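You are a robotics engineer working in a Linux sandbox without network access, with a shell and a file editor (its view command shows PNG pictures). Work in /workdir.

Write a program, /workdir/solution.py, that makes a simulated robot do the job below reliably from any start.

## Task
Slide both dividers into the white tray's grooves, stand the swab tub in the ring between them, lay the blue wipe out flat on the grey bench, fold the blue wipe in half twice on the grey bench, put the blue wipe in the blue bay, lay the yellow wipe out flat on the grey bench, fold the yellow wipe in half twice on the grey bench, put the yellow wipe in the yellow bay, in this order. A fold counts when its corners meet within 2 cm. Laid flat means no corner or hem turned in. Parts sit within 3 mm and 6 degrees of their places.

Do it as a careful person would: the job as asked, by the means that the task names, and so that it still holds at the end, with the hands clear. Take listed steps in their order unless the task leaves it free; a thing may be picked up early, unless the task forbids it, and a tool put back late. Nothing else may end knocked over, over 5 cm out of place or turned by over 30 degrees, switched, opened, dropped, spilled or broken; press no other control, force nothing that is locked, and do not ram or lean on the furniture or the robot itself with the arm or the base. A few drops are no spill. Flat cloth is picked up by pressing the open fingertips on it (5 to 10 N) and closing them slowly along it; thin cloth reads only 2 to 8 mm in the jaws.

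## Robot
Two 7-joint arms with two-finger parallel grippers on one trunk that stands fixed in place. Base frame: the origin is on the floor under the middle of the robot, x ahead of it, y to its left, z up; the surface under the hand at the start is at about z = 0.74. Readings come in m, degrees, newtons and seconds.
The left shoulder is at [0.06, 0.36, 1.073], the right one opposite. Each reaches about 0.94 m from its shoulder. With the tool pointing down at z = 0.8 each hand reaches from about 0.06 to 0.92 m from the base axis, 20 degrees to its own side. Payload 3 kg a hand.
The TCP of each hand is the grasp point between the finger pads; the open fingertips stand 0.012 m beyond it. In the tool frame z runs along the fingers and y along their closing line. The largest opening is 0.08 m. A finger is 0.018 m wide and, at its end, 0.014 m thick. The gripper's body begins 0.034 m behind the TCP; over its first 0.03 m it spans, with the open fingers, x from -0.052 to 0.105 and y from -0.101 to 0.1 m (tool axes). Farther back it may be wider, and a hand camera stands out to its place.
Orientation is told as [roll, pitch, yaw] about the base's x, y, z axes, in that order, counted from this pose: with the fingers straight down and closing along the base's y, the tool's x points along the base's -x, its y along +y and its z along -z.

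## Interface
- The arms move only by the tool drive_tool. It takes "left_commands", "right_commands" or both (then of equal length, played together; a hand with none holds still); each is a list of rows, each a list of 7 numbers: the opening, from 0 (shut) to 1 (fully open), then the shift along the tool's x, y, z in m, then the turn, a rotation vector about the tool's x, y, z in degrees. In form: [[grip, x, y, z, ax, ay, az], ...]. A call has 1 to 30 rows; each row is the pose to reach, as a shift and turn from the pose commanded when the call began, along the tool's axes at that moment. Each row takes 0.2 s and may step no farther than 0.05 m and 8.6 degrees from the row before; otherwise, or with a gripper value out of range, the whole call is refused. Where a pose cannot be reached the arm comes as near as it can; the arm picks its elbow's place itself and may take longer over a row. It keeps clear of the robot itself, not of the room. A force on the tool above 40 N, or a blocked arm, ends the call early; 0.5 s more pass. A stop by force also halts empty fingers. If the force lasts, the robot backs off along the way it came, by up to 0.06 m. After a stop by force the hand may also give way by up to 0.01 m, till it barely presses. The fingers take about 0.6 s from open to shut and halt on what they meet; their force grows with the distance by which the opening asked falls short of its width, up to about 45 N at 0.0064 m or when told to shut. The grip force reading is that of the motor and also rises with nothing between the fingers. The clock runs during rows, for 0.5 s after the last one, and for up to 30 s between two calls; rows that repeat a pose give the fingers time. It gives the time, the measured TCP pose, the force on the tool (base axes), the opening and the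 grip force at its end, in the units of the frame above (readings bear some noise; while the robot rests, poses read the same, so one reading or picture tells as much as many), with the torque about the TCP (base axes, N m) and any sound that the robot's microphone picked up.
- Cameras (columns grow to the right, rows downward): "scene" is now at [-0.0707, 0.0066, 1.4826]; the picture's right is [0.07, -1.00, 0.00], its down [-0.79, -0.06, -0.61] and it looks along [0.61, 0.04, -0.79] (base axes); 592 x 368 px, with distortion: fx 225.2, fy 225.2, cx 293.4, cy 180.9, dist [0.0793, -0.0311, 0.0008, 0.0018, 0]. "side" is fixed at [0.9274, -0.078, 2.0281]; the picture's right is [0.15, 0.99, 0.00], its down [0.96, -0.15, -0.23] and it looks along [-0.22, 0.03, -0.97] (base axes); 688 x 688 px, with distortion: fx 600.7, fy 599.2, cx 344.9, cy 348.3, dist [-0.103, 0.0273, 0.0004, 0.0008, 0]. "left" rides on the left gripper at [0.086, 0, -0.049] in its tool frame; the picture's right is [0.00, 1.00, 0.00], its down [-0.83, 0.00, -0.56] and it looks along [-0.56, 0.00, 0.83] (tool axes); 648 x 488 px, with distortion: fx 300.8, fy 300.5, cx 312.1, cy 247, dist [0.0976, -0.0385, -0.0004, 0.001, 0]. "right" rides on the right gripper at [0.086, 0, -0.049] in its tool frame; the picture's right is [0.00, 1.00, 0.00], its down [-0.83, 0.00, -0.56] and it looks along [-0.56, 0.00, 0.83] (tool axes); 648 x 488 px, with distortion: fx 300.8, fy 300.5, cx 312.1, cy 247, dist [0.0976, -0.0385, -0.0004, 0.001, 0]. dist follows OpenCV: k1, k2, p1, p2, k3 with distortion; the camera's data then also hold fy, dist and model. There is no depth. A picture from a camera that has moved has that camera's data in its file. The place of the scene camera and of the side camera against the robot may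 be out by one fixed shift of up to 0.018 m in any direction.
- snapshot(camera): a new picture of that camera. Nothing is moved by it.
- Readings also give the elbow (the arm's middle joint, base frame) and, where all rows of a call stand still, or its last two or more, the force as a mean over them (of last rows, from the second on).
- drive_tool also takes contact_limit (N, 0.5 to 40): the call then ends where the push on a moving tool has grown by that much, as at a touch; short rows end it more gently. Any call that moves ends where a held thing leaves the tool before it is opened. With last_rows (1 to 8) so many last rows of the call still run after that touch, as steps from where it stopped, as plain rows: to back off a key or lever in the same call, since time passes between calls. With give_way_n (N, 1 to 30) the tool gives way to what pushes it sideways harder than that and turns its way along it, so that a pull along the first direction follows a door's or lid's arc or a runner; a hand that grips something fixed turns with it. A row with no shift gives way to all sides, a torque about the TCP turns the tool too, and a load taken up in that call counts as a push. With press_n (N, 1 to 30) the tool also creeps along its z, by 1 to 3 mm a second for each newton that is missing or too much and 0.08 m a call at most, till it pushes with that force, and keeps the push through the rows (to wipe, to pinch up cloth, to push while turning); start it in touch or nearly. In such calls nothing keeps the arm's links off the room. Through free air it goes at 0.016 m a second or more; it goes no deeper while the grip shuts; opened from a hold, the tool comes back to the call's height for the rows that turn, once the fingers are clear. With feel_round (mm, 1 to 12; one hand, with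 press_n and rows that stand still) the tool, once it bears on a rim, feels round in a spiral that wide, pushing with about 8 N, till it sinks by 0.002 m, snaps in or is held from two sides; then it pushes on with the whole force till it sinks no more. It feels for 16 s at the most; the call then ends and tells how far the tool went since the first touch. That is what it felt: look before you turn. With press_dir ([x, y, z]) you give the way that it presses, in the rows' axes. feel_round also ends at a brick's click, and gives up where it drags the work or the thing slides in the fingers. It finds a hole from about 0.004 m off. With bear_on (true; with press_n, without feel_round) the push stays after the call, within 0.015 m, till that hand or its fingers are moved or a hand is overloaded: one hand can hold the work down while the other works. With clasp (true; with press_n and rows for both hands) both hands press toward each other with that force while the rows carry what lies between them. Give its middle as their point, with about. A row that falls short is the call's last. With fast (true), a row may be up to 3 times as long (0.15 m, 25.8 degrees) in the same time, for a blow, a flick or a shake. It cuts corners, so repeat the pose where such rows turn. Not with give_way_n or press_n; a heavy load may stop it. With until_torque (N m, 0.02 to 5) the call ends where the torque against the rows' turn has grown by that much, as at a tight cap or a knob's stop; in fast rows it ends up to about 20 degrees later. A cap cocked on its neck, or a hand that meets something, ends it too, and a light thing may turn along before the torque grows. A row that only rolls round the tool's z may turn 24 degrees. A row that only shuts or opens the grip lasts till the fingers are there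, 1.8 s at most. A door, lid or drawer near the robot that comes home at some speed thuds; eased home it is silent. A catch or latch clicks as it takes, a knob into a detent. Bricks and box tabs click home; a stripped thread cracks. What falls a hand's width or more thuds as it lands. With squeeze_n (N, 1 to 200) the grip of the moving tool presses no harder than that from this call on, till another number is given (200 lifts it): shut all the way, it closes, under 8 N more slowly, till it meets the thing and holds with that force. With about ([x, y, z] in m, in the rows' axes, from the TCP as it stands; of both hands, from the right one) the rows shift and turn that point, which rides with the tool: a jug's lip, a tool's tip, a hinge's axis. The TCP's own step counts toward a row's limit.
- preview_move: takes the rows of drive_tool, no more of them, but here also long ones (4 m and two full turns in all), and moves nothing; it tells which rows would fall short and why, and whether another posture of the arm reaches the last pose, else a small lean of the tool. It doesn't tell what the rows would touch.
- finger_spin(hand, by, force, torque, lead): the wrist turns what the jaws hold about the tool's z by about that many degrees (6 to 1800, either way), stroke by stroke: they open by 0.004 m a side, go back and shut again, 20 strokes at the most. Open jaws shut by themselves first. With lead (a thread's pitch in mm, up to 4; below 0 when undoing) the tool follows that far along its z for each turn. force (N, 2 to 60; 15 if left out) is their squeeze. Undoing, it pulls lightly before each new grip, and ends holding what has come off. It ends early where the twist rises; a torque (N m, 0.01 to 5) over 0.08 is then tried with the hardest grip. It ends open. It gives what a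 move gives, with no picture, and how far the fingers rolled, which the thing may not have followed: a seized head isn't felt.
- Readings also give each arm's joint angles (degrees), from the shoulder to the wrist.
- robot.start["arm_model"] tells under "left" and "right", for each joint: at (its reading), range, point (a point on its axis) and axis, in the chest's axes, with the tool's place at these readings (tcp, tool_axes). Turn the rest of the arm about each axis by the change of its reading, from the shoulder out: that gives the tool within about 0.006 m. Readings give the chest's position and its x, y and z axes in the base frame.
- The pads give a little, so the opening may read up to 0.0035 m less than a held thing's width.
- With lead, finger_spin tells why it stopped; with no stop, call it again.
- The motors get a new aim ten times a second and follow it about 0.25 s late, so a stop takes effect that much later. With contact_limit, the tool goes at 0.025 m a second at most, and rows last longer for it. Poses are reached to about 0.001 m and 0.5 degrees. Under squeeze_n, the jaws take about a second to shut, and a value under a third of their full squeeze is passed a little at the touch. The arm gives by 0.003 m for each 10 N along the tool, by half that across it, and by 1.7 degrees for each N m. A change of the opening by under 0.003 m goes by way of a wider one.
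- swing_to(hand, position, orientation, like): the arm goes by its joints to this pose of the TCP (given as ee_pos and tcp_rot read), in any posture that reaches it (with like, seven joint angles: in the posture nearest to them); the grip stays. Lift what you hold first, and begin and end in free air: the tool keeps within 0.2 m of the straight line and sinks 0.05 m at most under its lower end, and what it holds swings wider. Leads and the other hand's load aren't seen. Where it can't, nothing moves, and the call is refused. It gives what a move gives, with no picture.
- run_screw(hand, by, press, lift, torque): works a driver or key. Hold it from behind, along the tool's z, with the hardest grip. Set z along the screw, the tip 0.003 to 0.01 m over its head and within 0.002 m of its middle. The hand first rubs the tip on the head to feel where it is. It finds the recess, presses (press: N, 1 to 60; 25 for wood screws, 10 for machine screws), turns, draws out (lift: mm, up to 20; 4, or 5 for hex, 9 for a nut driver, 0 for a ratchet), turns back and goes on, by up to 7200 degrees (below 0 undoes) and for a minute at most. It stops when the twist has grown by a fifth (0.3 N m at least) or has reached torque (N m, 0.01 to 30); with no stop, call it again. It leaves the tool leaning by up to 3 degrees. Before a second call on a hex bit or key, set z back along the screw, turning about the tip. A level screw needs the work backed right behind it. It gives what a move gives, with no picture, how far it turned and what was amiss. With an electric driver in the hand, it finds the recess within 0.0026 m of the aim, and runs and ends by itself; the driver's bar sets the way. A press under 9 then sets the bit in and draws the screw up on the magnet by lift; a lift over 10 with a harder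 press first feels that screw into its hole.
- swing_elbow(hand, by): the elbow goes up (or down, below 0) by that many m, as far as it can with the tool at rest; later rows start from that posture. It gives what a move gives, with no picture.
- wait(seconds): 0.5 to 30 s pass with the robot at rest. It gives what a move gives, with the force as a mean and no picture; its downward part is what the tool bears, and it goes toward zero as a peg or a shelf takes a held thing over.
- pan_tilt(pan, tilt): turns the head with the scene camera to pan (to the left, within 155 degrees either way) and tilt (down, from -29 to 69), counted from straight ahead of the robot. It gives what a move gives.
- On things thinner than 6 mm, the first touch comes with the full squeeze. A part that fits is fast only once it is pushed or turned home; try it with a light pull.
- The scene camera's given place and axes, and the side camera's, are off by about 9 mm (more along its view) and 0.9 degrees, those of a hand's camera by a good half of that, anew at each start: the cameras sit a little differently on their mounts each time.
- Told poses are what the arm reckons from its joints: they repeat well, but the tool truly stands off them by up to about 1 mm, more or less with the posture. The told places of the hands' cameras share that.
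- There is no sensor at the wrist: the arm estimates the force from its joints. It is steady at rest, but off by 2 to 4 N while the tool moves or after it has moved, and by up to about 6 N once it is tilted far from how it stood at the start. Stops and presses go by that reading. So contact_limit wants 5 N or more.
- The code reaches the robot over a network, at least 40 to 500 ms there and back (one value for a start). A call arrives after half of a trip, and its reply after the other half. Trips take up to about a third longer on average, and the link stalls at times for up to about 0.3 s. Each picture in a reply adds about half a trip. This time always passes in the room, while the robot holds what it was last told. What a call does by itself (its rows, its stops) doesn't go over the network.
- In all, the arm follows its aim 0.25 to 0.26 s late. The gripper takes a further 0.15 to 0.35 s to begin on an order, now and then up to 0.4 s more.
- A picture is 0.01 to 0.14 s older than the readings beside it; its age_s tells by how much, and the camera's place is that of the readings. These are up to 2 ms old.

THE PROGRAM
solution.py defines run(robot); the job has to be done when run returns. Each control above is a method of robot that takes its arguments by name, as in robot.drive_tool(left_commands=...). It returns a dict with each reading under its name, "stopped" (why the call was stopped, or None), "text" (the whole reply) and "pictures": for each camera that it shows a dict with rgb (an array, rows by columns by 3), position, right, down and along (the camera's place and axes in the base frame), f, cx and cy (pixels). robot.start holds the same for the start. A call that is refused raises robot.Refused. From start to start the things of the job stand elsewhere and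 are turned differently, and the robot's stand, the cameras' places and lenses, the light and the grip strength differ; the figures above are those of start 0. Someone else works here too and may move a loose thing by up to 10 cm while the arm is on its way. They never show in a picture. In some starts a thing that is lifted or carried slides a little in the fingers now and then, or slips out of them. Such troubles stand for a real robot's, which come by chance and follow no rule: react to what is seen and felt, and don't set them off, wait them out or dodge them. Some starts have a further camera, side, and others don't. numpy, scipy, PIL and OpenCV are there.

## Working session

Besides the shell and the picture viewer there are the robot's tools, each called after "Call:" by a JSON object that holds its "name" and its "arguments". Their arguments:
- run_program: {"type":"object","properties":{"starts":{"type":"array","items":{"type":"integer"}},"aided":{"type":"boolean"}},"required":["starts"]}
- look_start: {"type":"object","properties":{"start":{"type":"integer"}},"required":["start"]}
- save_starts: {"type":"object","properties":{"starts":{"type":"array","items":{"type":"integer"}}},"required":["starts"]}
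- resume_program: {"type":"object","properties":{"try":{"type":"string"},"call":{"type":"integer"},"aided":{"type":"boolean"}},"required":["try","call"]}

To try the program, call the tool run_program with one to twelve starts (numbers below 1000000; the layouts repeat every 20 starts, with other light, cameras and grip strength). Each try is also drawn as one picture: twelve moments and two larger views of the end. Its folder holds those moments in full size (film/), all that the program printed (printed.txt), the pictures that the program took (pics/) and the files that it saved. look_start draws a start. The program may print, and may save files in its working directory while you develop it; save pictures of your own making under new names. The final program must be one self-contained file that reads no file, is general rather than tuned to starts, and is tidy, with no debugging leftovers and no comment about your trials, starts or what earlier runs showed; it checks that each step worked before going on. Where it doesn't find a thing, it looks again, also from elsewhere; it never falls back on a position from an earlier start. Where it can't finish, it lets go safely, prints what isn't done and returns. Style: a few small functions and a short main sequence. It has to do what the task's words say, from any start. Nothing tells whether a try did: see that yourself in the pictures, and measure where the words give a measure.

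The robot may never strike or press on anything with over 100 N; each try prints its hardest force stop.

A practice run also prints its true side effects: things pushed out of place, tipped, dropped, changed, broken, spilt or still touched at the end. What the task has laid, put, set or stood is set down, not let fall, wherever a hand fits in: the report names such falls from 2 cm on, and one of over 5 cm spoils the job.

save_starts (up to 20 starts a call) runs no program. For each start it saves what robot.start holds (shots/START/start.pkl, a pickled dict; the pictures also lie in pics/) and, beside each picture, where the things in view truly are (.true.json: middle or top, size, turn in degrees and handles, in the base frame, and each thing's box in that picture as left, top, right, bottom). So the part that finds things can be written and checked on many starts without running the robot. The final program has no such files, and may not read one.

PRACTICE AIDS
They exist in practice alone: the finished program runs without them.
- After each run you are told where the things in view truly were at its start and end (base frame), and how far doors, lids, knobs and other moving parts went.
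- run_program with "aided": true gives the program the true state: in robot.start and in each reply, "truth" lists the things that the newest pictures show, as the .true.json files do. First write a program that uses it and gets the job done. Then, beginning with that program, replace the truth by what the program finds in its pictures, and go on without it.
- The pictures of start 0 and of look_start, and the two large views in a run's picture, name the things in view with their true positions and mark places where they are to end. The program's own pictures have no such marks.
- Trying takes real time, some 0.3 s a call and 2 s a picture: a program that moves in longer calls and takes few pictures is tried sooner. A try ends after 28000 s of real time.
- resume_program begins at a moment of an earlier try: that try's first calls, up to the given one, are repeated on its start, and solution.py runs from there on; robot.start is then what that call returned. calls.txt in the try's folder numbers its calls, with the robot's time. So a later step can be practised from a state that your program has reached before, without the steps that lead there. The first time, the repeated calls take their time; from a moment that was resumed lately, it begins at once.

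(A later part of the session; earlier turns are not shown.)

Call:
{"name": "run_program", "arguments": {"starts": [112,114,115,116,117,118,119,120,121,122,130,133], "aided": true}}

```text
start 112: the program ran to its end; ended at 720 s after 328 calls; force stops 2, the hardest at 40 N; side effects: none; picture: runs/045_start112/film.png
truly, at the start (base frame, m): red divider middle [0.8, -0.335, 0.774], turned -89.0 degrees; red divider middle [0.844, -0.335, 0.774], turned -89.0 degrees; swab tub middle [0.89, -0.102, 0.785], turned 155.0 degrees; blue wipe middle [0.629, 0.415, 0.758], its own corners [[0.563, 0.418, 0.741], [0.585, 0.337, 0.741], [0.665, 0.319, 0.741], [0.689, 0.509, 0.746]], 36% lying open; grey bench top [0.62, 0.052, 0.74], turned -90.0 degrees; blue bay top [0.64, -0.187, 0.744], turned 180.0 degrees; yellow wipe middle [0.722, 0.075, 0.755], its own corners [[0.782, 0.024, 0.744], [0.783, 0.16, 0.756], [0.674, 0.155, 0.741], [0.692, -0.044, 0.745]], 39% lying open; yellow bay top [0.64, -0.409, 0.744], turned 180.0 degrees; white tray middle [0.64, -0.298, 0.762], turned 180.0 degrees; black slotted rest middle [0.822, -0.335, 0.75], turned -89.0 degrees
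truly, at the end (base frame, m): red divider middle [0.639, -0.328, 0.772], turned 180.0 degrees; red divider middle [0.639, -0.27, 0.772], turned 180.0 degrees; swab tub middle [0.64, -0.298, 0.789], turned 47.0 degrees; blue wipe middle [0.662, -0.163, 0.751], its own corners [[0.723, -0.109, 0.76], [0.717, -0.109, 0.747], [0.715, -0.109, 0.746], [0.713, -0.111, 0.745]], 24% lying open; grey bench top [0.62, 0.052, 0.74], turned -90.0 degrees; blue bay top [0.64, -0.188, 0.744], turned 180.0 degrees; yellow wipe middle [0.642, -0.404, 0.752], its own corners [[0.708, -0.451, 0.751], [0.702, -0.451, 0.745], [0.708, -0.456, 0.754], [0.709, -0.451, 0.752]], 25% lying open; yellow bay top [0.639, -0.41, 0.744], turned 180.0 degrees; white tray middle [0.639, -0.299, 0.762], turned 180.0 degrees; black slotted rest middle [0.822, -0.335, 0.75], turned -89.0 degrees
real 1291 elbows [0.4408, -0.3569]

start 114: the program ran to its end; ended at 338 s after 206 calls; force stops 0; side effects: wipe blue is still touched; pressed on side fence with the arm or base; picture: runs/045_start114/film.png
truly, at the start (base frame, m): red divider middle [0.842, -0.238, 0.774], turned -85.0 degrees; red divider middle [0.886, -0.234, 0.774], turned -85.0 degrees; swab tub middle [0.733, -0.033, 0.785], turned 53.0 degrees; blue wipe middle [0.656, 0.395, 0.759], its own corners [[0.615, 0.438, 0.741], [0.584, 0.361, 0.741], [0.618, 0.308, 0.742], [0.753, 0.426, 0.746]], 33% lying open; grey bench top [0.62, 0.052, 0.74], turned -90.0 degrees; blue bay top [0.64, -0.187, 0.744], turned 180.0 degrees; yellow wipe middle [0.76, 0.085, 0.755], its own corners [[0.804, 0.049, 0.741], [0.815, 0.171, 0.746], [0.677, 0.15, 0.741], [0.748, -0.018, 0.755]], 38% lying open; yellow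 bay top [0.64, -0.409, 0.744], turned 180.0 degrees; white tray middle [0.64, -0.298, 0.762], turned 180.0 degrees; black slotted rest middle [0.864, -0.236, 0.75], turned -85.0 degrees
truly, at the end (base frame, m): red divider middle [0.64, -0.327, 0.772], turned 180.0 degrees; red divider middle [0.64, -0.27, 0.772], turned 180.0 degrees; swab tub middle [0.64, -0.297, 0.789], turned -63.0 degrees; blue wipe middle [0.409, 0.009, 0.844], its own corners [[0.412, -0.084, 0.82], [0.441, -0.057, 0.81], [0.422, 0.104, 0.807], [0.406, 0.059, 0.755]], 18% lying open; grey bench top [0.62, 0.052, 0.74], turned -90.0 degrees; blue bay top [0.64, -0.187, 0.744], turned 180.0 degrees; yellow wipe middle [0.76, 0.085, 0.755], its own corners [[0.804, 0.049, 0.741], [0.815, 0.171, 0.746], [0.676, 0.15, 0.741], [0.75, -0.028, 0.746]], 39% lying open; yellow bay top [0.64, -0.409, 0.744], turned 180.0 degrees; white tray middle [0.64, -0.298, 0.762], turned 180.0 degrees
^^^^^^^^^^^^^^^^^^^^^^^^^^^^^^^^^
  File "solution.py", line 634, in carry
    raise Failed("an arm is blocked")
<run_path>.Failed: an arm is blocked

real 548 elbows [0.388, -0.4679]

start 115: the program ran to its end; ended at 568 s after 318 calls; force stops 4, the hardest at 40 N; side effects: none; picture: runs/045_start115/film.png
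truly, at the start (base frame, m): red divider middle [0.836, -0.243, 0.774], turned -87.0 degrees; red divider middle [0.88, -0.24, 0.774], turned -87.0 degrees; swab tub middle [0.742, -0.016, 0.785], turned -27.0 degrees; blue wipe middle [0.704, 0.385, 0.758], its own corners [[0.626, 0.411, 0.741], [0.629, 0.341, 0.741], [0.719, 0.281, 0.748], [0.771, 0.466, 0.745]], 34% lying open; grey bench top [0.62, 0.052, 0.74], turned -90.0 degrees; blue bay top [0.64, -0.187, 0.744], turned 180.0 degrees; yellow wipe middle [0.727, 0.099, 0.754], its own corners [[0.78, 0.037, 0.744], [0.81, 0.172, 0.762], [0.651, 0.188, 0.741], [0.68, -0.018, 0.749]], 47% lying open; yellow bay top [0.64, -0.409, 0.744], turned 180.0 degrees; white tray middle [0.64, -0.298, 0.762], turned 180.0 degrees; black slotted rest middle [0.858, -0.242, 0.75], turned -87.0 degrees
truly, at the end (base frame, m): red divider middle [0.639, -0.325, 0.772], turned -180.0 degrees; red divider middle [0.639, -0.267, 0.772], turned -180.0 degrees; swab tub middle [0.639, -0.296, 0.789], turned -148.0 degrees; blue wipe middle [0.645, -0.178, 0.749], its own corners [[0.701, -0.129, 0.758], [0.701, -0.127, 0.754], [0.702, -0.107, 0.745], [0.694, -0.123, 0.745]], 26% lying open; grey bench top [0.62, 0.052, 0.74], turned -90.0 degrees; blue bay top [0.638, -0.185, 0.744], turned -180.0 degrees; yellow wipe middle [0.636, -0.426, 0.751], its own corners [[0.706, -0.469, 0.746], [0.684, -0.446, 0.745], [0.694, -0.485, 0.745], [0.693, -0.483, 0.745]], 26% lying open; yellow bay top [0.639, -0.407, 0.744], turned -180.0 degrees; white tray middle [0.639, -0.296, 0.762], turned -180.0 degrees; black slotted rest middle [0.858, -0.242, 0.75], turned -87.0 degrees
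real 1165 elbows [0.4369, -0.3602]

start 116: the program ran to its end; ended at 583 s after 336 calls; force stops 1, the hardest at 40 N; side effects: none; picture: runs/045_start116/film.png
truly, at the start (base frame, m): red divider middle [0.797, -0.301, 0.774], turned -90.0 degrees; red divider middle [0.841, -0.301, 0.774], turned -90.0 degrees; swab tub middle [0.855, -0.047, 0.785], turned -7.0 degrees; blue wipe middle [0.686, 0.396, 0.759], its own corners [[0.643, 0.464, 0.741], [0.614, 0.391, 0.741], [0.625, 0.317, 0.741], [0.797, 0.415, 0.744]], 33% lying open; grey bench top [0.62, 0.052, 0.74], turned -90.0 degrees; blue bay top [0.64, -0.187, 0.744], turned 180.0 degrees; yellow wipe middle [0.732, 0.106, 0.754], its own corners [[0.76, 0.086, 0.741], [0.786, 0.18, 0.743], [0.654, 0.189, 0.741], [0.687, -0.016, 0.743]], 40% lying open; yellow bay top [0.64, -0.409, 0.744], turned 180.0 degrees; white tray middle [0.64, -0.298, 0.762], turned 180.0 degrees; black slotted rest middle [0.819, -0.301, 0.75], turned -90.0 degrees
truly, at the end (base frame, m): red divider middle [0.639, -0.328, 0.772], turned 180.0 degrees; red divider middle [0.64, -0.27, 0.772], turned -180.0 degrees; swab tub middle [0.641, -0.3, 0.789], turned -116.0 degrees; blue wipe middle [0.637, -0.181, 0.751], its own corners [[0.704, -0.138, 0.745], [0.709, -0.143, 0.749], [0.709, -0.139, 0.749], [0.709, -0.142, 0.745]], 25% lying open; grey bench top [0.62, 0.052, 0.74], turned -90.0 degrees; blue bay top [0.64, -0.188, 0.744], turned 180.0 degrees; yellow wipe middle [0.644, -0.413, 0.749], its own corners [[0.694, -0.482, 0.751], [0.679, -0.489, 0.745], [0.679, -0.483, 0.752], [0.681, -0.484, 0.75]], 27% lying open; yellow bay top [0.64, -0.41, 0.744], turned 180.0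 degrees; white tray middle [0.64, -0.299, 0.762], turned 180.0 degrees; black slotted rest middle [0.818, -0.301, 0.75], turned -90.0 degrees
real 1140 elbows [0.437, -0.3619]

start 117: the program ran to its end; ended at 623 s after 345 calls; force stops 1, the hardest at 40 N; side effects: none; picture: runs/045_start117/film.png
truly, at the start (base frame, m): red divider middle [0.856, -0.325, 0.774], turned -53.0 degrees; red divider middle [0.891, -0.299, 0.774], turned -53.0 degrees; swab tub middle [0.793, -0.125, 0.785], turned 86.0 degrees; blue wipe middle [0.652, 0.39, 0.758], its own corners [[0.584, 0.457, 0.741], [0.569, 0.367, 0.741], [0.661, 0.302, 0.743], [0.733, 0.456, 0.745]], 33% lying open; grey bench top [0.62, 0.052, 0.74], turned -90.0 degrees; blue bay top [0.64, -0.187, 0.744], turned 180.0 degrees; yellow wipe middle [0.72, 0.12, 0.757], its own corners [[0.754, 0.069, 0.743], [0.795, 0.185, 0.758], [0.707, 0.203, 0.741], [0.666, 0.018, 0.744]], 37% lying open; yellow bay top [0.64, -0.409, 0.744], turned 180.0 degrees; white tray middle [0.64, -0.298, 0.762], turned 180.0 degrees
truly, at the end (base frame, m): red divider middle [0.638, -0.33, 0.772], turned 180.0 degrees; red divider middle [0.639, -0.273, 0.772], turned 180.0 degrees; swab tub middle [0.639, -0.302, 0.789], turned -29.0 degrees; blue wipe middle [0.642, -0.197, 0.751], its own corners [[0.71, -0.132, 0.745], [0.707, -0.148, 0.745], [0.683, -0.141, 0.746], [0.693, -0.154, 0.745]], 28% lying open; grey bench top [0.62, 0.052, 0.74], turned -90.0 degrees; blue bay top [0.639, -0.191, 0.744], turned 180.0 degrees; yellow wipe middle [0.637, -0.432, 0.75], its own corners [[0.699, -0.481, 0.748], [0.693, -0.491, 0.745], [0.692, -0.491, 0.755], [0.691, -0.489, 0.751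]], 25% lying open; yellow bay top [0.637, -0.413, 0.744], turned 180.0 degrees; white tray middle [0.638, -0.302, 0.762], turned 180.0 degrees; black slotted rest middle [0.874, -0.312, 0.75], turned -53.0 degrees
real 1122 elbows [0.4461, -0.3831]

start 118: the program ran to its end; ended at 613 s after 319 calls; force stops 0; side effects: none; picture: runs/045_start118/film.png
truly, at the start (base frame, m): red divider middle [0.795, -0.219, 0.774], turned -106.0 degrees; red divider middle [0.838, -0.232, 0.774], turned -106.0 degrees; swab tub middle [0.768, -0.033, 0.785], turned 166.0 degrees; blue wipe middle [0.593, 0.392, 0.759], its own corners [[0.52, 0.401, 0.741], [0.545, 0.333, 0.741], [0.597, 0.306, 0.741], [0.656, 0.477, 0.746]], 32% lying open; grey bench top [0.62, 0.052, 0.74], turned -90.0 degrees; blue bay top [0.64, -0.187, 0.744], turned 180.0 degrees; yellow wipe middle [0.724, 0.104, 0.756], its own corners [[0.761, 0.054, 0.742], [0.811, 0.145, 0.77], [0.66, 0.213, 0.741], [0.656, 0.001, 0.744]], 41% lying open; yellow bay top [0.64, -0.409, 0.744], turned 180.0 degrees; white tray middle [0.64, -0.298, 0.762], turned 180.0 degrees; black slotted rest middle [0.816, -0.225, 0.75], turned -106.0 degrees
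truly, at the end (base frame, m): red divider middle [0.64, -0.329, 0.772], turned -180.0 degrees; red divider middle [0.64, -0.27, 0.772], turned -180.0 degrees; swab tub middle [0.64, -0.298, 0.789], turned 51.0 degrees; blue wipe middle [0.645, -0.183, 0.75], its own corners [[0.712, -0.133, 0.753], [0.706, -0.13, 0.748], [0.704, -0.13, 0.747], [0.703, -0.134, 0.745]], 26% lying open; grey bench top [0.62, 0.052, 0.74], turned -90.0 degrees; blue bay top [0.64, -0.188, 0.744], turned -180.0 degrees; yellow wipe middle [0.663, -0.425, 0.751], its own corners [[0.724, -0.48, 0.747], [0.701, -0.474, 0.745], [0.725, -0.477, 0.766], [0.725, -0.475, 0.762]], 24% lying open; yellow bay top [0.64, -0.41, 0.744], turned -180.0 degrees; white tray middle [0.64, -0.299, 0.762], turned -180.0 degrees; black slotted rest middle [0.816, -0.225, 0.75], turned -106.0 degrees
real 1194 elbows [0.4231, -0.356]

start 119: the program ran to its end; ended at 744 s after 388 calls; force stops 1, the hardest at 40 N; side effects: none; picture: runs/045_start119/film.png
truly, at the start (base frame, m): red divider middle [0.856, -0.302, 0.774], turned -94.0 degrees; red divider middle [0.9, -0.304, 0.774], turned -94.0 degrees; swab tub middle [0.778, -0.076, 0.785], turned 59.0 degrees; blue wipe middle [0.726, 0.387, 0.759], its own corners [[0.653, 0.433, 0.741], [0.658, 0.363, 0.742], [0.727, 0.284, 0.741], [0.804, 0.454, 0.745]], 32% lying open; grey bench top [0.62, 0.052, 0.74], turned -90.0 degrees; blue bay top [0.64, -0.187, 0.744], turned 180.0 degrees; yellow wipe middle [0.739, 0.124, 0.756], its own corners [[0.76, 0.081, 0.742], [0.793, 0.202, 0.741], [0.725, 0.229, 0.741], [0.666, 0.033, 0.743]], 37% lying open; yellow bay top [0.64, -0.409, 0.744], turned 180.0 degrees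; white tray middle [0.64, -0.298, 0.762], turned 180.0 degrees
truly, at the end (base frame, m): red divider middle [0.64, -0.329, 0.772], turned -180.0 degrees; red divider middle [0.641, -0.27, 0.772], turned -180.0 degrees; swab tub middle [0.64, -0.299, 0.789], turned -53.0 degrees; blue wipe middle [0.64, -0.185, 0.752], its own corners [[0.701, -0.129, 0.754], [0.697, -0.129, 0.748], [0.697, -0.13, 0.747], [0.704, -0.135, 0.752]], 24% lying open; grey bench top [0.62, 0.052, 0.74], turned -90.0 degrees; blue bay top [0.64, -0.189, 0.744], turned -180.0 degrees; yellow wipe middle [0.652, -0.405, 0.751], its own corners [[0.707, -0.462, 0.745], [0.695, -0.449, 0.745], [0.708, -0.465, 0.75], [0.706, -0.465, 0.746]], 25% lying open; yellow bay top [0.64, -0.411, 0.744], turned -180.0 degrees; white tray middle [0.64, -0.3, 0.762], turned -180.0 degrees; black slotted rest middle [0.879, -0.303, 0.75], turned -94.0 degrees
real 1326 elbows [0.43, -0.3551]

start 120: the program ran to its end; ended at 785 s after 438 calls; force stops 3, the hardest at 40 N; side effects: none; picture: runs/045_start120/film.png
truly, at the start (base frame, m): red divider middle [0.792, -0.351, 0.774], turned -83.0 degrees; red divider middle [0.836, -0.346, 0.774], turned -83.0 degrees; swab tub middle [0.794, -0.056, 0.785], turned -125.0 degrees; blue wipe middle [0.674, 0.419, 0.758], its own corners [[0.61, 0.477, 0.741], [0.614, 0.39, 0.741], [0.664, 0.314, 0.741], [0.759, 0.481, 0.745]], 32% lying open; grey bench top [0.62, 0.052, 0.74], turned -90.0 degrees; blue bay top [0.64, -0.187, 0.744], turned 180.0 degrees; yellow wipe middle [0.702, 0.123, 0.755], its own corners [[0.743, 0.063, 0.741], [0.78, 0.173, 0.764], [0.65, 0.233, 0.741], [0.632, 0.016, 0.745]], 43%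 lying open; yellow bay top [0.64, -0.409, 0.744], turned 180.0 degrees; white tray middle [0.64, -0.298, 0.762], turned 180.0 degrees; black slotted rest middle [0.814, -0.349, 0.75], turned -83.0 degrees
truly, at the end (base frame, m): red divider middle [0.638, -0.33, 0.772], turned 180.0 degrees; red divider middle [0.638, -0.271, 0.772], turned 180.0 degrees; swab tub middle [0.638, -0.3, 0.789], turned 122.0 degrees; blue wipe middle [0.636, -0.182, 0.751], its own corners [[0.689, -0.118, 0.745], [0.679, -0.133, 0.745], [0.698, -0.126, 0.751], [0.695, -0.124, 0.745]], 26% lying open; grey bench top [0.62, 0.052, 0.74], turned -90.0 degrees; blue bay top [0.639, -0.189, 0.744], turned 180.0 degrees; yellow wipe middle [0.659, -0.425, 0.753], its own corners [[0.711, -0.491, 0.746], [0.708, -0.459, 0.745], [0.694, -0.49, 0.745], [0.712, -0.491, 0.748]], 24% lying open; yellow bay top [0.638, -0.411, 0.744], turned 180.0 degrees; white tray middle [0.638, -0.3, 0.762], turned 180.0 degrees; black slotted rest middle [0.814, -0.349, 0.75], turned -83.0 degrees
real 1671 elbows [0.421, -0.3601]

start 121: the program ran to its end; ended at 677 s after 334 calls; force stops 1, the hardest at 40 N; side effects: none; picture: runs/045_start121/film.png
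truly, at the start (base frame, m): red divider middle [0.843, -0.231, 0.774], turned -113.0 degrees; red divider middle [0.883, -0.248, 0.774], turned -113.0 degrees; swab tub middle [0.779, -0.055, 0.785], turned -73.0 degrees; blue wipe middle [0.677, 0.402, 0.758], its own corners [[0.597, 0.415, 0.741], [0.633, 0.354, 0.741], [0.696, 0.306, 0.741], [0.733, 0.494, 0.746]], 33% lying open; grey bench top [0.62, 0.052, 0.74], turned -90.0 degrees; blue bay top [0.64, -0.187, 0.744], turned 180.0 degrees; yellow wipe middle [0.753, 0.086, 0.755], its own corners [[0.783, 0.038, 0.743], [0.818, 0.166, 0.741], [0.717, 0.175, 0.741], [0.715, -0.029, 0.746]], 39% lying open; yellow bay top [0.64, -0.409, 0.744], turned 180.0 degrees; white tray middle [0.64, -0.298, 0.762], turned 180.0 degrees; black slotted rest middle [0.863, -0.239, 0.75], turned -113.0 degrees
truly, at the end (base frame, m): red divider middle [0.64, -0.325, 0.772], turned -180.0 degrees; red divider middle [0.64, -0.268, 0.772], turned -180.0 degrees; swab tub middle [0.64, -0.297, 0.789], turned 174.0 degrees; blue wipe middle [0.644, -0.184, 0.752], its own corners [[0.696, -0.133, 0.745], [0.7, -0.127, 0.751], [0.697, -0.122, 0.748], [0.697, -0.125, 0.745]], 24% lying open; grey bench top [0.62, 0.052, 0.74], turned -90.0 degrees; blue bay top [0.639, -0.186, 0.744], turned -180.0 degrees; yellow wipe middle [0.651, -0.394, 0.748], its own corners [[0.707, -0.455, 0.747], [0.703, -0.456, 0.745], [0.706, -0.455, 0.753], [0.71, -0.453, 0.747]], 26% lying open; yellow bay top [0.64, -0.408, 0.744], turned -180.0 degrees; white tray middle [0.64, -0.297, 0.762], turned -180.0 degrees; black slotted rest middle [0.863, -0.239, 0.75], turned -112.0 degrees
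real 1358 elbows [0.4371, -0.3531]

start 122: the program ran to its end; ended at 607 s after 325 calls; force stops 1, the hardest at 40 N; side effects: none; picture: runs/045_start122/film.png
truly, at the start (base frame, m): red divider middle [0.787, -0.265, 0.774], turned -75.0 degrees; red divider middle [0.83, -0.254, 0.774], turned -75.0 degrees; swab tub middle [0.857, -0.039, 0.785], turned -138.0 degrees; blue wipe middle [0.616, 0.391, 0.757], its own corners [[0.575, 0.424, 0.741], [0.547, 0.365, 0.759], [0.615, 0.264, 0.741], [0.724, 0.431, 0.746]], 37% lying open; grey bench top [0.62, 0.052, 0.74], turned -90.0 degrees; blue bay top [0.64, -0.187, 0.744], turned 180.0 degrees; yellow wipe middle [0.771, 0.077, 0.754], its own corners [[0.806, 0.043, 0.742], [0.837, 0.151, 0.751], [0.709, 0.172, 0.741], [0.714, -0.045, 0.744]], 46% lying open; yellow bay top [0.64, -0.409, 0.744], turned 180.0 degrees; white tray middle [0.64, -0.298, 0.762], turned 180.0 degrees; black slotted rest middle [0.809, -0.259, 0.75], turned -75.0 degrees
truly, at the end (base frame, m): red divider middle [0.64, -0.33, 0.772], turned 180.0 degrees; red divider middle [0.64, -0.272, 0.772], turned 180.0 degrees; swab tub middle [0.64, -0.301, 0.789], turned 111.0 degrees; blue wipe middle [0.623, -0.185, 0.751], its own corners [[0.668, -0.12, 0.752], [0.677, -0.117, 0.745], [0.682, -0.119, 0.755], [0.649, -0.12, 0.752]], 27% lying open; grey bench top [0.62, 0.052, 0.74], turned -90.0 degrees; blue bay top [0.64, -0.19, 0.744], turned 180.0 degrees; yellow wipe middle [0.644, -0.409, 0.748], its own corners [[0.711, -0.457, 0.752], [0.71, -0.46, 0.745], [0.709, -0.456, 0.755], [0.712, -0.45, 0.753]], 26% lying open; yellow bay top [0.639, -0.412, 0.744], turned 180.0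 degrees; white tray middle [0.64, -0.301, 0.762], turned 180.0 degrees; black slotted rest middle [0.809, -0.259, 0.75], turned -75.0 degrees
real 1220 elbows [0.443, -0.361]

start 130: the program ran to its end; ended at 571 s after 333 calls; force stops 0; side effects: none; picture: runs/045_start130/film.png
truly, at the start (base frame, m): red divider middle [0.776, -0.251, 0.774], turned -88.0 degrees; red divider middle [0.82, -0.25, 0.774], turned -88.0 degrees; swab tub middle [0.774, -0.023, 0.785], turned 123.0 degrees; blue wipe middle [0.681, 0.397, 0.758], its own corners [[0.608, 0.453, 0.741], [0.593, 0.371, 0.741], [0.675, 0.287, 0.741], [0.768, 0.452, 0.746]], 33% lying open; grey bench top [0.62, 0.052, 0.74], turned -90.0 degrees; blue bay top [0.64, -0.187, 0.744], turned 180.0 degrees; yellow wipe middle [0.824, 0.113, 0.756], its own corners [[0.857, 0.059, 0.743], [0.905, 0.146, 0.777], [0.749, 0.212, 0.741], [0.776, 0.01, 0.745]], 39% lying open; yellow bay top [0.64, -0.409, 0.744], turned 180.0 degrees; white tray middle [0.64, -0.298, 0.762], turned 180.0 degrees; black slotted rest middle [0.798, -0.25, 0.75], turned -88.0 degrees
truly, at the end (base frame, m): red divider middle [0.638, -0.329, 0.772], turned -180.0 degrees; red divider middle [0.638, -0.271, 0.772], turned -180.0 degrees; swab tub middle [0.638, -0.299, 0.789], turned 8.0 degrees; blue wipe middle [0.64, -0.188, 0.749], its own corners [[0.696, -0.126, 0.745], [0.688, -0.135, 0.745], [0.698, -0.125, 0.754], [0.697, -0.125, 0.747]], 26% lying open; grey bench top [0.62, 0.052, 0.74], turned -90.0 degrees; blue bay top [0.638, -0.189, 0.744], turned -180.0 degrees; yellow wipe middle [0.658, -0.415, 0.75], its own corners [[0.705, -0.472, 0.755], [0.7, -0.456, 0.745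], [0.703, -0.483, 0.752], [0.704, -0.481, 0.745]], 26% lying open; yellow bay top [0.638, -0.411, 0.744], turned -180.0 degrees; white tray middle [0.638, -0.3, 0.762], turned -180.0 degrees; black slotted rest middle [0.798, -0.25, 0.75], turned -88.0 degrees
real 1161 elbows [0.4261, -0.357]

start 133: the program ran to its end; ended at 610 s after 330 calls; force stops 2, the hardest at 40 N; side effects: none; picture: runs/045_start133/film.png
truly, at the start (base frame, m): red divider middle [0.806, -0.373, 0.774], turned -117.0 degrees; red divider middle [0.845, -0.394, 0.774], turned -117.0 degrees; swab tub middle [0.716, -0.089, 0.785], turned -150.0 degrees; blue wipe middle [0.717, 0.312, 0.758], its own corners [[0.645, 0.371, 0.744], [0.645, 0.277, 0.741], [0.7, 0.226, 0.743], [0.807, 0.375, 0.746]], 34% lying open; grey bench top [0.62, 0.002, 0.74], turned -90.0 degrees; blue bay top [0.64, -0.237, 0.744], turned 180.0 degrees; yellow wipe middle [0.721, 0.026, 0.756], its own corners [[0.733, -0.03, 0.741], [0.812, 0.035, 0.773], [0.68, 0.143, 0.741], [0.634, -0.059, 0.742]], 40% lying open; yellow bay top [0.64, -0.459, 0.744], turned 180.0 degrees; white tray middle [0.64, -0.348, 0.762], turned 180.0 degrees; black slotted rest middle [0.825, -0.383, 0.75], turned -117.0 degrees
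truly, at the end (base frame, m): red divider middle [0.64, -0.377, 0.772], turned 180.0 degrees; red divider middle [0.64, -0.319, 0.772], turned 180.0 degrees; swab tub middle [0.639, -0.349, 0.789], turned 98.0 degrees; blue wipe middle [0.624, -0.258, 0.759], its own corners [[0.691, -0.192, 0.746], [0.636, -0.214, 0.748], [0.673, -0.26, 0.745], [0.692, -0.209, 0.747]], 24% lying open; grey bench top [0.62, 0.002, 0.74], turned -90.0 degrees; blue bay top [0.64, -0.238, 0.744], turned 180.0 degrees; yellow wipe middle [0.648, -0.463, 0.754], its own corners [[0.698, -0.523, 0.745], [0.698, -0.501, 0.745], [0.707, -0.521, 0.75], [0.705, -0.52, 0.745]], 24% lying open; yellow bay top [0.639, -0.46, 0.744], turned 180.0 degrees; white tray middle [0.64, -0.349, 0.762], turned 180.0 degrees; black slotted rest middle [0.825, -0.383, 0.75], turned -117.0 degrees
real 1190 elbows [0.423, -0.3791]
```

```bash
cd /workdir; python3 dev/an.py 045 F1 F2 hop bay | cut -c1-200
```

```text
== F1
112.0  w2.2,2.0 pre [[0,3],[1,4]] -> [[3,3],[2,4]] W6 top11
112.1  w2.2,2.2 pre [[-5,3],[-4,4]] -> [[2,1],[2,7]] W8 top15
114.0  w2.3,2.3 pre [[-4,9],[2,3]] -> [[117,128],[40,17]] W173 top60
115.0  w2.3,2.0 pre [[2,8],[-1,4]] -> [[4,5],[3,7]] W9 top14
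115.1  w2.3,2.3 pre [[-4,4],[-3,5]] -> [[-2,7],[4,10]] W11 top12
116.0  w2.3,2.3 pre [[-2,-7],[-2,-8]] -> [[3,-8],[4,-4]] W9 top13
116.1  w2.3,2.3 pre [[-3,6],[-1,5]] -> [[2,2],[0,5]] W8 top13
117.0  w2.3,2.3 pre [[2,4],[-8,-2]] -> [[0,14],[28,16]] W32 top12
117.1  w2.3,2.1 pre [[1,-4],[-8,-2]] -> [[2,1],[3,5]] W6 top13
118.0  w2.2,2.0 pre [[0,0],[-4,-2]] -> [[5,-1],[3,1]] W7 top13
118.1  w2.0,2.0 pre [[-1,-1],[-3,-3]] -> [[3,-1],[1,3]] W4 top15
119.0  w2.3,2.3 pre [[-5,-6],[-3,-9]] -> [[0,-10],[2,-5]] W10 top14
119.1  w2.3,2.5 pre [[1,5],[-5,3]] -> [[4,3],[1,6]] W6 top13
120.0  w2.4,2.7 pre [[-7,2],[-4,5]] -> [[-1,-1],[1,5]] W11 top15
120.1  w2.2,2.2 pre [[-8,7],[2,-3]] -> [[3,-1],[5,-3]] W6 top12
121.0  w2.3,2.3 pre [[2,-12],[-2,-12]] -> [[2,-8],[4,-4]] W9 top13
121.1  w2.3,2.3 pre [[4,-2],[-3,-2]] -> [[3,0],[0,3]] W4 top13
122.0  w1.6,2.2 pre [[2,6],[-3,6]] -> [[45,-2],[2,-5]] W45 top12
122.1  w2.0,2.2 pre [[2,-1],[-4,1]] -> [[3,-1],[2,4]] W5 top12
130.0  w2.3,2.2 pre [[-2,5],[-3,5]] -> [[1,3],[1,3]] W4 top12
130.1  w2.4,2.4 pre [[-6,6],[-2,4]] -> [[-7,7],[2,10]] W11 top11
133.0  w2.2,2.2 pre [[-4,-5],[-6,-9]] -> [[1,-7],[1,-5]] W9 top12
133.1  w2.2,2.4 pre [[-2,1],[-6,2]] -> [[2,0],[0,4]] W6 top12
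== F2
112.0 op=64 off=-2 w3.4,3.4 pre [[-2,-8],[-10,-7]] hang[5,9,18] -> d[9,14,17] e[-2,-11,-12] z[7,2,0] W21 top25 [126,122,124,133]
121.0 op=64 off=-2 w6.4,4.1 pre [[-12,4],[1,0]] hang[-14,5,2] -> d[-10,7,3] e[1,-6,-6] z[9,4,2] W19 top23 [125,125,125,129]
112.1 op=64 off=0 w6.1,3.4 pre [[5,-2],[-3,-1]] hang[10,14,12] -> d[7,11,11] e[-2,-6,-5] z[4,4,2] W13 top23 [125,118,124,126]
114.0 op=64 off=0 w4.2,3.4 pre ? -> -
115.1 op=64 off=0 w10.7,4.1 pre [[6,4],[-9,-2]] hang[4,9,18] -> d[1,5,16] e[4,-1,-8] z[3,2,2] W19 top21 [125,124,126,133]
116.1 op=64 off=0 w4.2,3.8 pre [[3,0],[-3,1]] hang[8,7,18] -> d[7,7,22] e[-1,-4,-10] z[3,2,2] W24 top20 [125,123,125,138]
119.1 op=64 off=0 w4.7,4.7 pre [[2,-2],[-6,0]] hang[4,7,19] -> d[0,4,17] e[4,-1,-9] z[3,2,1] W21 top21 [126,124,126,133]
121.1 op=64 off=0 w4.6,4.4 pre [[-1,-1],[-3,1]] hang[2,5,5] -> d[3,5,3] e[0,-3,1] z[4,3,2] W7 top15 [126,124,126,126]
130.1 op=64 off=0 w11.5,4.1 pre [[9,4],[-8,-4]] hang[5,7,17] -> d[6,6,21] e[1,2,-14] z[2,0,3] W25 top20 [126,122,124,139]
133.0 op=64 off=0 w4.1,3.6 pre [[-4,2],[8,1]] hang[1,21,1] -> d[0,20,0] e[-3,-13,-4] z[8,0,3] W24 top19 [122,123,127,141]
118.0 op=67 off=-2 w4.5,3.7 pre [[-6,2],[-6,3]] hang[-2,2,3] -> d[3,4,1] e[-3,-8,0] z[10,3,2] W11 top15 [126,124,125,125]
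119.0 op=67 off=-2 w4.3,3.8 pre [[-13,3],[2,1]] hang[-17,4,3] -> d[-15,1,2] e[-4,-6,-8] z[7,3,2] W18 top19 [124,119,125,125]
122.1 op=67 off=-2 w6.7,4.1 pre [[-3,1],[-6,1]] hang[-13,4,6] -> d[-12,4,5] e[10,-3,-1] z[1,3,1] W21 top23 [133,124,123,127]
133.1 op=67 off=-2 w4.8,3.6 pre [[-1,-2],[-4,1]] hang[5,9,7] -> d[6,8,6] e[-2,-6,1] z[3,3,2] W10 top27 [127,116,125,126]
115.0 op=67 off=0 w4.6,4.1 pre [[6,1],[-6,1]] hang[17,16,20] -> d[15,16,17] e[-20,-24,-5] z[7,2,1] W29 top20 [141,127,121,127]
116.0 op=67 off=0 w4.6,4.2 pre [[-7,2],[4,-1]] hang[-12,6,4] -> d[-7,6,3] e[1,-4,-5] z[6,3,2] W14 top21 [125,125,123,127]
117.0 op=67 off=0 w6.7,7.8 pre [[12,5],[-17,-24]] hang[17,3,28] -> d[23,11,32] e[-3,-6,-41] z[2,0,0] W52 top27 [135,123,130,132]
117.1 op=67 off=0 w4.6,4.2 pre [[1,-3],[-5,-4]] hang[5,8,9] -> d[5,9,7] e[-2,-5,-1] z[4,3,3] W11 top14 [126,124,124,127]
118.1 op=67 off=0 w4.5,3.5 pre [[0,-3],[-1,-3]] hang[7,8,9] -> d[4,8,5] e[-1,-4,0] z[4,3,2] W9 top25 [126,125,125,109]
120.0 op=67 off=0 w4.1,3.8 pre [[0,-4],[-4,-5]] hang[-15,10,20] -> d[-10,7,16] e[8,-3,-10] z[14,1,2] W34 top27 [133,126,121,137]
120.1 op=67 off=0 w4.3,3.5 pre [[1,0],[5,-1]] hang[2,4,3] -> d[0,-2,1] e[1,1,-7] z[7,4,1] W10 top25 [126,120,125,125]
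122.0 op=67 off=0 w3.8,4.1 pre [[1,0],[10,39]] hang[-2,10,6] -> d[-2,10,4] e[6,-31,-12] z[1,2,2] W39 top27 [136,126,136,126]
130.0 op=67 off=0 w4.6,4.3 pre [[1,-5],[-7,-5]] hang[16,19,20] -> d[15,19,20] e[-5,-10,-9] z[6,2,0] W22 top24 [126,127,123,128]
== hop
118.0 depth=22 open=35 w5.0/5.0 d[0,-3,1] e[-4,-8,-1] z[10,3,2] W11 -> d[1,1,-1] e[-5,-8,-2] z[12,6,7] W13 top13 [123,120,126,125]
119.0 depth=22 open=35 w6.3/6.3 d[-14,-3,-4] e[7,-5,-7] z[7,3,2] W18 -> d[-4,0,-1] e[6,-4,-4] z[5,4,0] W11 top22 [125,116,125,123]
122.0 depth=22 open=35 w2.9/2.9 d[3,-16,-6] e[6,-28,-11] z[1,2,2] W39 -> d[16,-13,0] e[-18,-32,-23] z[4,5,4] W35 top21 [136,124,138,120]
122.1 depth=22 open=35 w3.2/3.2 d[-1,1,3] e[16,-5,-4] z[1,3,1] W21 -> d[-6,-6,-5] e[-1,-12,-2] z[8,6,8] W15 top16 [127,123,126,123]
112.0 depth=22 open=55 w4.1/4.1 d[5,3,4] e[-8,-18,-20] z[7,2,0] W21 -> d[1,1,1] e[-8,-13,-11] z[10,5,4] W14 top18 [126,122,122,129]
116.0 depth=22 open=55 w6.1/6.1 d[-4,1,-2] e[6,-7,-6] z[6,3,2] W14 -> d[-1,1,1] e[4,0,-1] z[6,5,2] W7 top19 [115,118,127,122]
118.1 depth=22 open=55 w5.5/5.5 d[2,2,3] e[-4,-9,-4] z[4,3,2] W9 -> d[4,4,5] e[-10,-11,-6] z[6,3,2] W12 top23 [124,123,126,109]
120.1 depth=22 open=55 w5.1/5.1 d[1,-1,-4] e[1,2,-6] z[7,4,1] W10 -> d[3,4,-1] e[0,-2,-8] z[5,3,0] W11 top25 [116,114,130,123]
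121.0 depth=22 open=55 w5.3/5.3 d[-6,1,-2] e[8,-9,-6] z[9,4,2] W19 -> d[-1,3,1] e[5,-3,-3] z[6,3,1] W9 top17 [120,125,124,124]
130.0 depth=22 open=55 w4.9/4.8 d[6,5,7] e[-14,-21,-21] z[6,2,0] W22 -> d[5,5,4] e[-6,-9,-7] z[11,3,1] W14 top15 [125,126,123,125]
133.0 depth=22 open=55 w2.6/2.6 d[-2,6,-3] e[-2,-23,-3] z[8,0,3] W24 -> d[10,16,-1] e[4,-13,-1] z[6,0,2] W21 top15 [129,129,125,139]
112.1 depth=28 open=35 w5.9/5.9 d[4,4,4] e[-6,-12,-11] z[4,4,2] W13 -> d[4,2,2] e[-6,-9,-8] z[9,7,6] W12 top24 [126,120,123,123]
115.0 depth=28 open=35 w4.6/4.6 d[-6,-8,7] e[-24,-28,-16] z[7,2,1] W29 -> d[-10,-11,6] e[-6,-8,-11] z[11,8,3] W18 top14 [132,133,122,124]
115.1 depth=28 open=35 w4.9/4.9 d[4,3,6] e[2,-4,-17] z[3,2,2] W19 -> d[4,2,5] e[2,1,-9] z[7,3,7] W13 top16 [119,122,127,126]
116.1 depth=28 open=35 w3.8/3.8 d[4,2,9] e[-6,-8,-23] z[3,2,2] W24 -> d[-4,-1,6] e[6,6,-6] z[8,7,5] W15 top15 [122,122,124,129]
117.1 depth=28 open=35 w5.3/5.3 d[2,3,4] e[-5,-10,-6] z[4,3,3] W11 -> d[-1,-4,-2] e[1,-1,-8] z[8,5,5] W10 top14 [125,122,126,118]
119.1 depth=28 open=35 w5.8/5.8 d[3,2,5] e[3,-4,-18] z[3,2,1] W21 -> d[1,1,1] e[6,2,-8] z[8,5,1] W16 top15 [124,122,124,125]
120.0 depth=28 open=35 w3.8/3.5 d[-1,3,4] e[13,-7,-18] z[14,1,2] W34 -> d[2,4,4] e[2,-4,-10] z[11,5,2] W15 top18 [126,124,122,128]
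121.1 depth=28 open=35 w6.4/6.4 d[2,1,3] e[-2,-6,-1] z[4,3,2] W7 -> d[-1,-1,0] e[3,-5,-3] z[8,4,3] W9 top15 [126,123,125,122]
130.1 depth=28 open=35 w4.2/4.2 d[5,6,7] e[-3,-2,-24] z[2,0,3] W25 -> d[2,1,2] e[-2,-2,-13] z[8,2,9] W16 top16 [122,123,124,127]
133.1 depth=28 open=35 w5.8/5.8 d[3,2,5] e[-6,-10,-3] z[3,3,2] W10 -> d[16,12,14] e[14,13,14] z[9,3,0] W23 top22 [120,119,131,109]
117.0 depth=28 open=55 w4.2/4.2 d[15,4,-3] e[-18,-12,-52] z[2,0,0] W52 -> d[18,7,-2] e[2,10,-18] z[2,0,0] W29 top20 [121,128,134,125]
== bay
117.0 depth=22 open=35 w5.0/5.0 d[18,8,-4] e[1,9,-17] z[2,0,0] W29 -> d[27,14,2] e[-4,6,-16] z[0,0,1] W28 top27 [127,127,132,124]
130.0 depth=22 open=35 w6.2/6.2 d[5,5,4] e[-6,-9,-7] z[11,3,1] W14 -> d[13,13,12] e[-1,-1,-1] z[9,2,0] W16 top18 [122,125,123,124]
130.1 depth=22 open=35 w4.8/4.8 d[2,1,2] e[-2,-2,-13] z[8,2,9] W16 -> d[21,20,15] e[17,15,8] z[7,0,10] W28 top24 [120,154,128,132]
133.0 depth=22 open=35 w2.9/2.9 d[10,15,-1] e[4,-14,-1] z[6,0,2] W21 -> d[50,61,6] e[-23,-36,-58] z[2,1,4] W71 top48 [109,126,147,144]
115.0 depth=22 open=50 w4.6/4.6 d[-10,-10,6] e[-6,-8,-11] z[11,8,3] W18 -> d[1,2,17] e[9,8,-6] z[13,9,0] W26 top20 [124,140,124,122]
117.1 depth=22 open=50 w6.1/6.1 d[-1,-4,-3] e[1,-1,-8] z[8,5,5] W10 -> d[-1,-3,-3] e[1,0,-11] z[10,6,3] W14 top24 [136,120,137,119]
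120.1 depth=22 open=50 w6.5/6.5 d[3,3,-2] e[0,-2,-8] z[5,3,0] W11 -> d[13,13,-12] e[-12,-11,-32] z[3,1,0] W34 top32 [136,148,122,137]
121.0 depth=22 open=50 w6.2/6.2 d[0,3,1] e[5,-3,-3] z[6,3,1] W9 -> d[7,8,6] e[-1,-7,-5] z[6,3,0] W11 top31 [118,124,132,116]
122.1 depth=22 open=50 w4.1/4.1 d[-6,-6,-5] e[-1,-12,-2] z[8,6,8] W15 -> d[-4,-6,-1] e[-2,-8,-3] z[10,8,7] W13 top16 [136,117,124,132]
133.1 depth=22 open=50 w6.5/6.5 d[16,13,15] e[13,13,14] z[9,3,0] W23 -> d[21,18,16] e[8,8,16] z[5,0,0] W22 top28 [119,130,131,128]
112.0 depth=28 open=35 w5.8/5.8 d[1,2,2] e[-8,-13,-11] z[10,5,4] W14 -> d[8,4,3] e[6,1,0] z[15,2,1] W18 top29 [143,136,132,136]
112.1 depth=28 open=35 w7.0/7.0 d[4,3,3] e[-6,-9,-8] z[9,7,6] W12 -> d[8,5,4] e[-1,-5,-4] z[9,7,6] W12 top29 [136,116,121,129]
118.0 depth=28 open=35 w6.5/6.5 d[1,1,-1] e[-5,-8,-2] z[12,6,7] W13 -> d[7,5,4] e[6,-1,-2] z[8,3,2] W12 top19 [124,126,124,123]
119.0 depth=28 open=35 w7.0/7.0 d[-4,0,-1] e[6,-4,-3] z[5,4,0] W11 -> d[1,4,1] e[8,2,-1] z[5,7,1] W10 top27 [119,125,127,118]
120.0 depth=28 open=35 w5.4/5.4 d[2,4,5] e[2,-3,-10] z[11,5,2] W15 -> d[18,18,17] e[8,5,-3] z[6,0,0] W20 top23 [118,128,127,126]
121.1 depth=28 open=35 w6.7/6.7 d[-1,-1,0] e[3,-5,-3] z[8,4,3] W9 -> d[1,3,2] e[-3,-7,-4] z[8,2,2] W9 top19 [136,135,139,127]
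115.1 depth=28 open=50 w4.9/4.9 d[4,2,5] e[2,1,-9] z[7,3,7] W13 -> d[35,33,32] e[20,20,1] z[0,0,1] W40 top21 [131,124,140,126]
116.0 depth=28 open=50 w6.8/6.8 d[-1,1,1] e[4,0,-1] z[6,5,2] W7 -> d[0,3,1] e[7,4,6] z[4,4,0] W8 top26 [113,138,144,118]
116.1 depth=28 open=50 w4.9/4.9 d[-2,0,5] e[7,6,-7] z[8,7,5] W15 -> d[-4,-2,6] e[-4,-5,-16] z[7,5,6] W18 top20 [123,136,132,122]
118.1 depth=28 open=50 w6.0/6.0 d[5,4,5] e[-10,-10,-6] z[6,3,2] W12 -> d[19,18,21] e[-15,-16,-12] z[21,17,2] W32 top28 [129,139,136,151]
119.1 depth=28 open=50 w6.1/6.1 d[1,0,2] e[6,2,-8] z[8,5,1] W16 -> d[21,19,18] e[2,4,1] z[5,1,0] W21 top23 [126,130,127,127]
122.0 depth=28 open=50 w3.4/3.4 d[21,-2,7] e[-11,-34,-21] z[4,5,4] W35 -> d[3,-22,-9] e[4,-18,-6] z[10,7,7] W33 top27 [142,117,135,130]
```

```bash
cd /workdir; tail -22 runs/045_start114/log.txt | cut -c1-420 | grep -v '^ '
```

```text
<run_path>.Failed: an arm is blocked

^^^^^^^^^^^^^^^^^^^^^^^^^^^^^^^^^
<run_path>.Failed: an arm is blocked

real 548 elbows [0.388, -0.4679]
```

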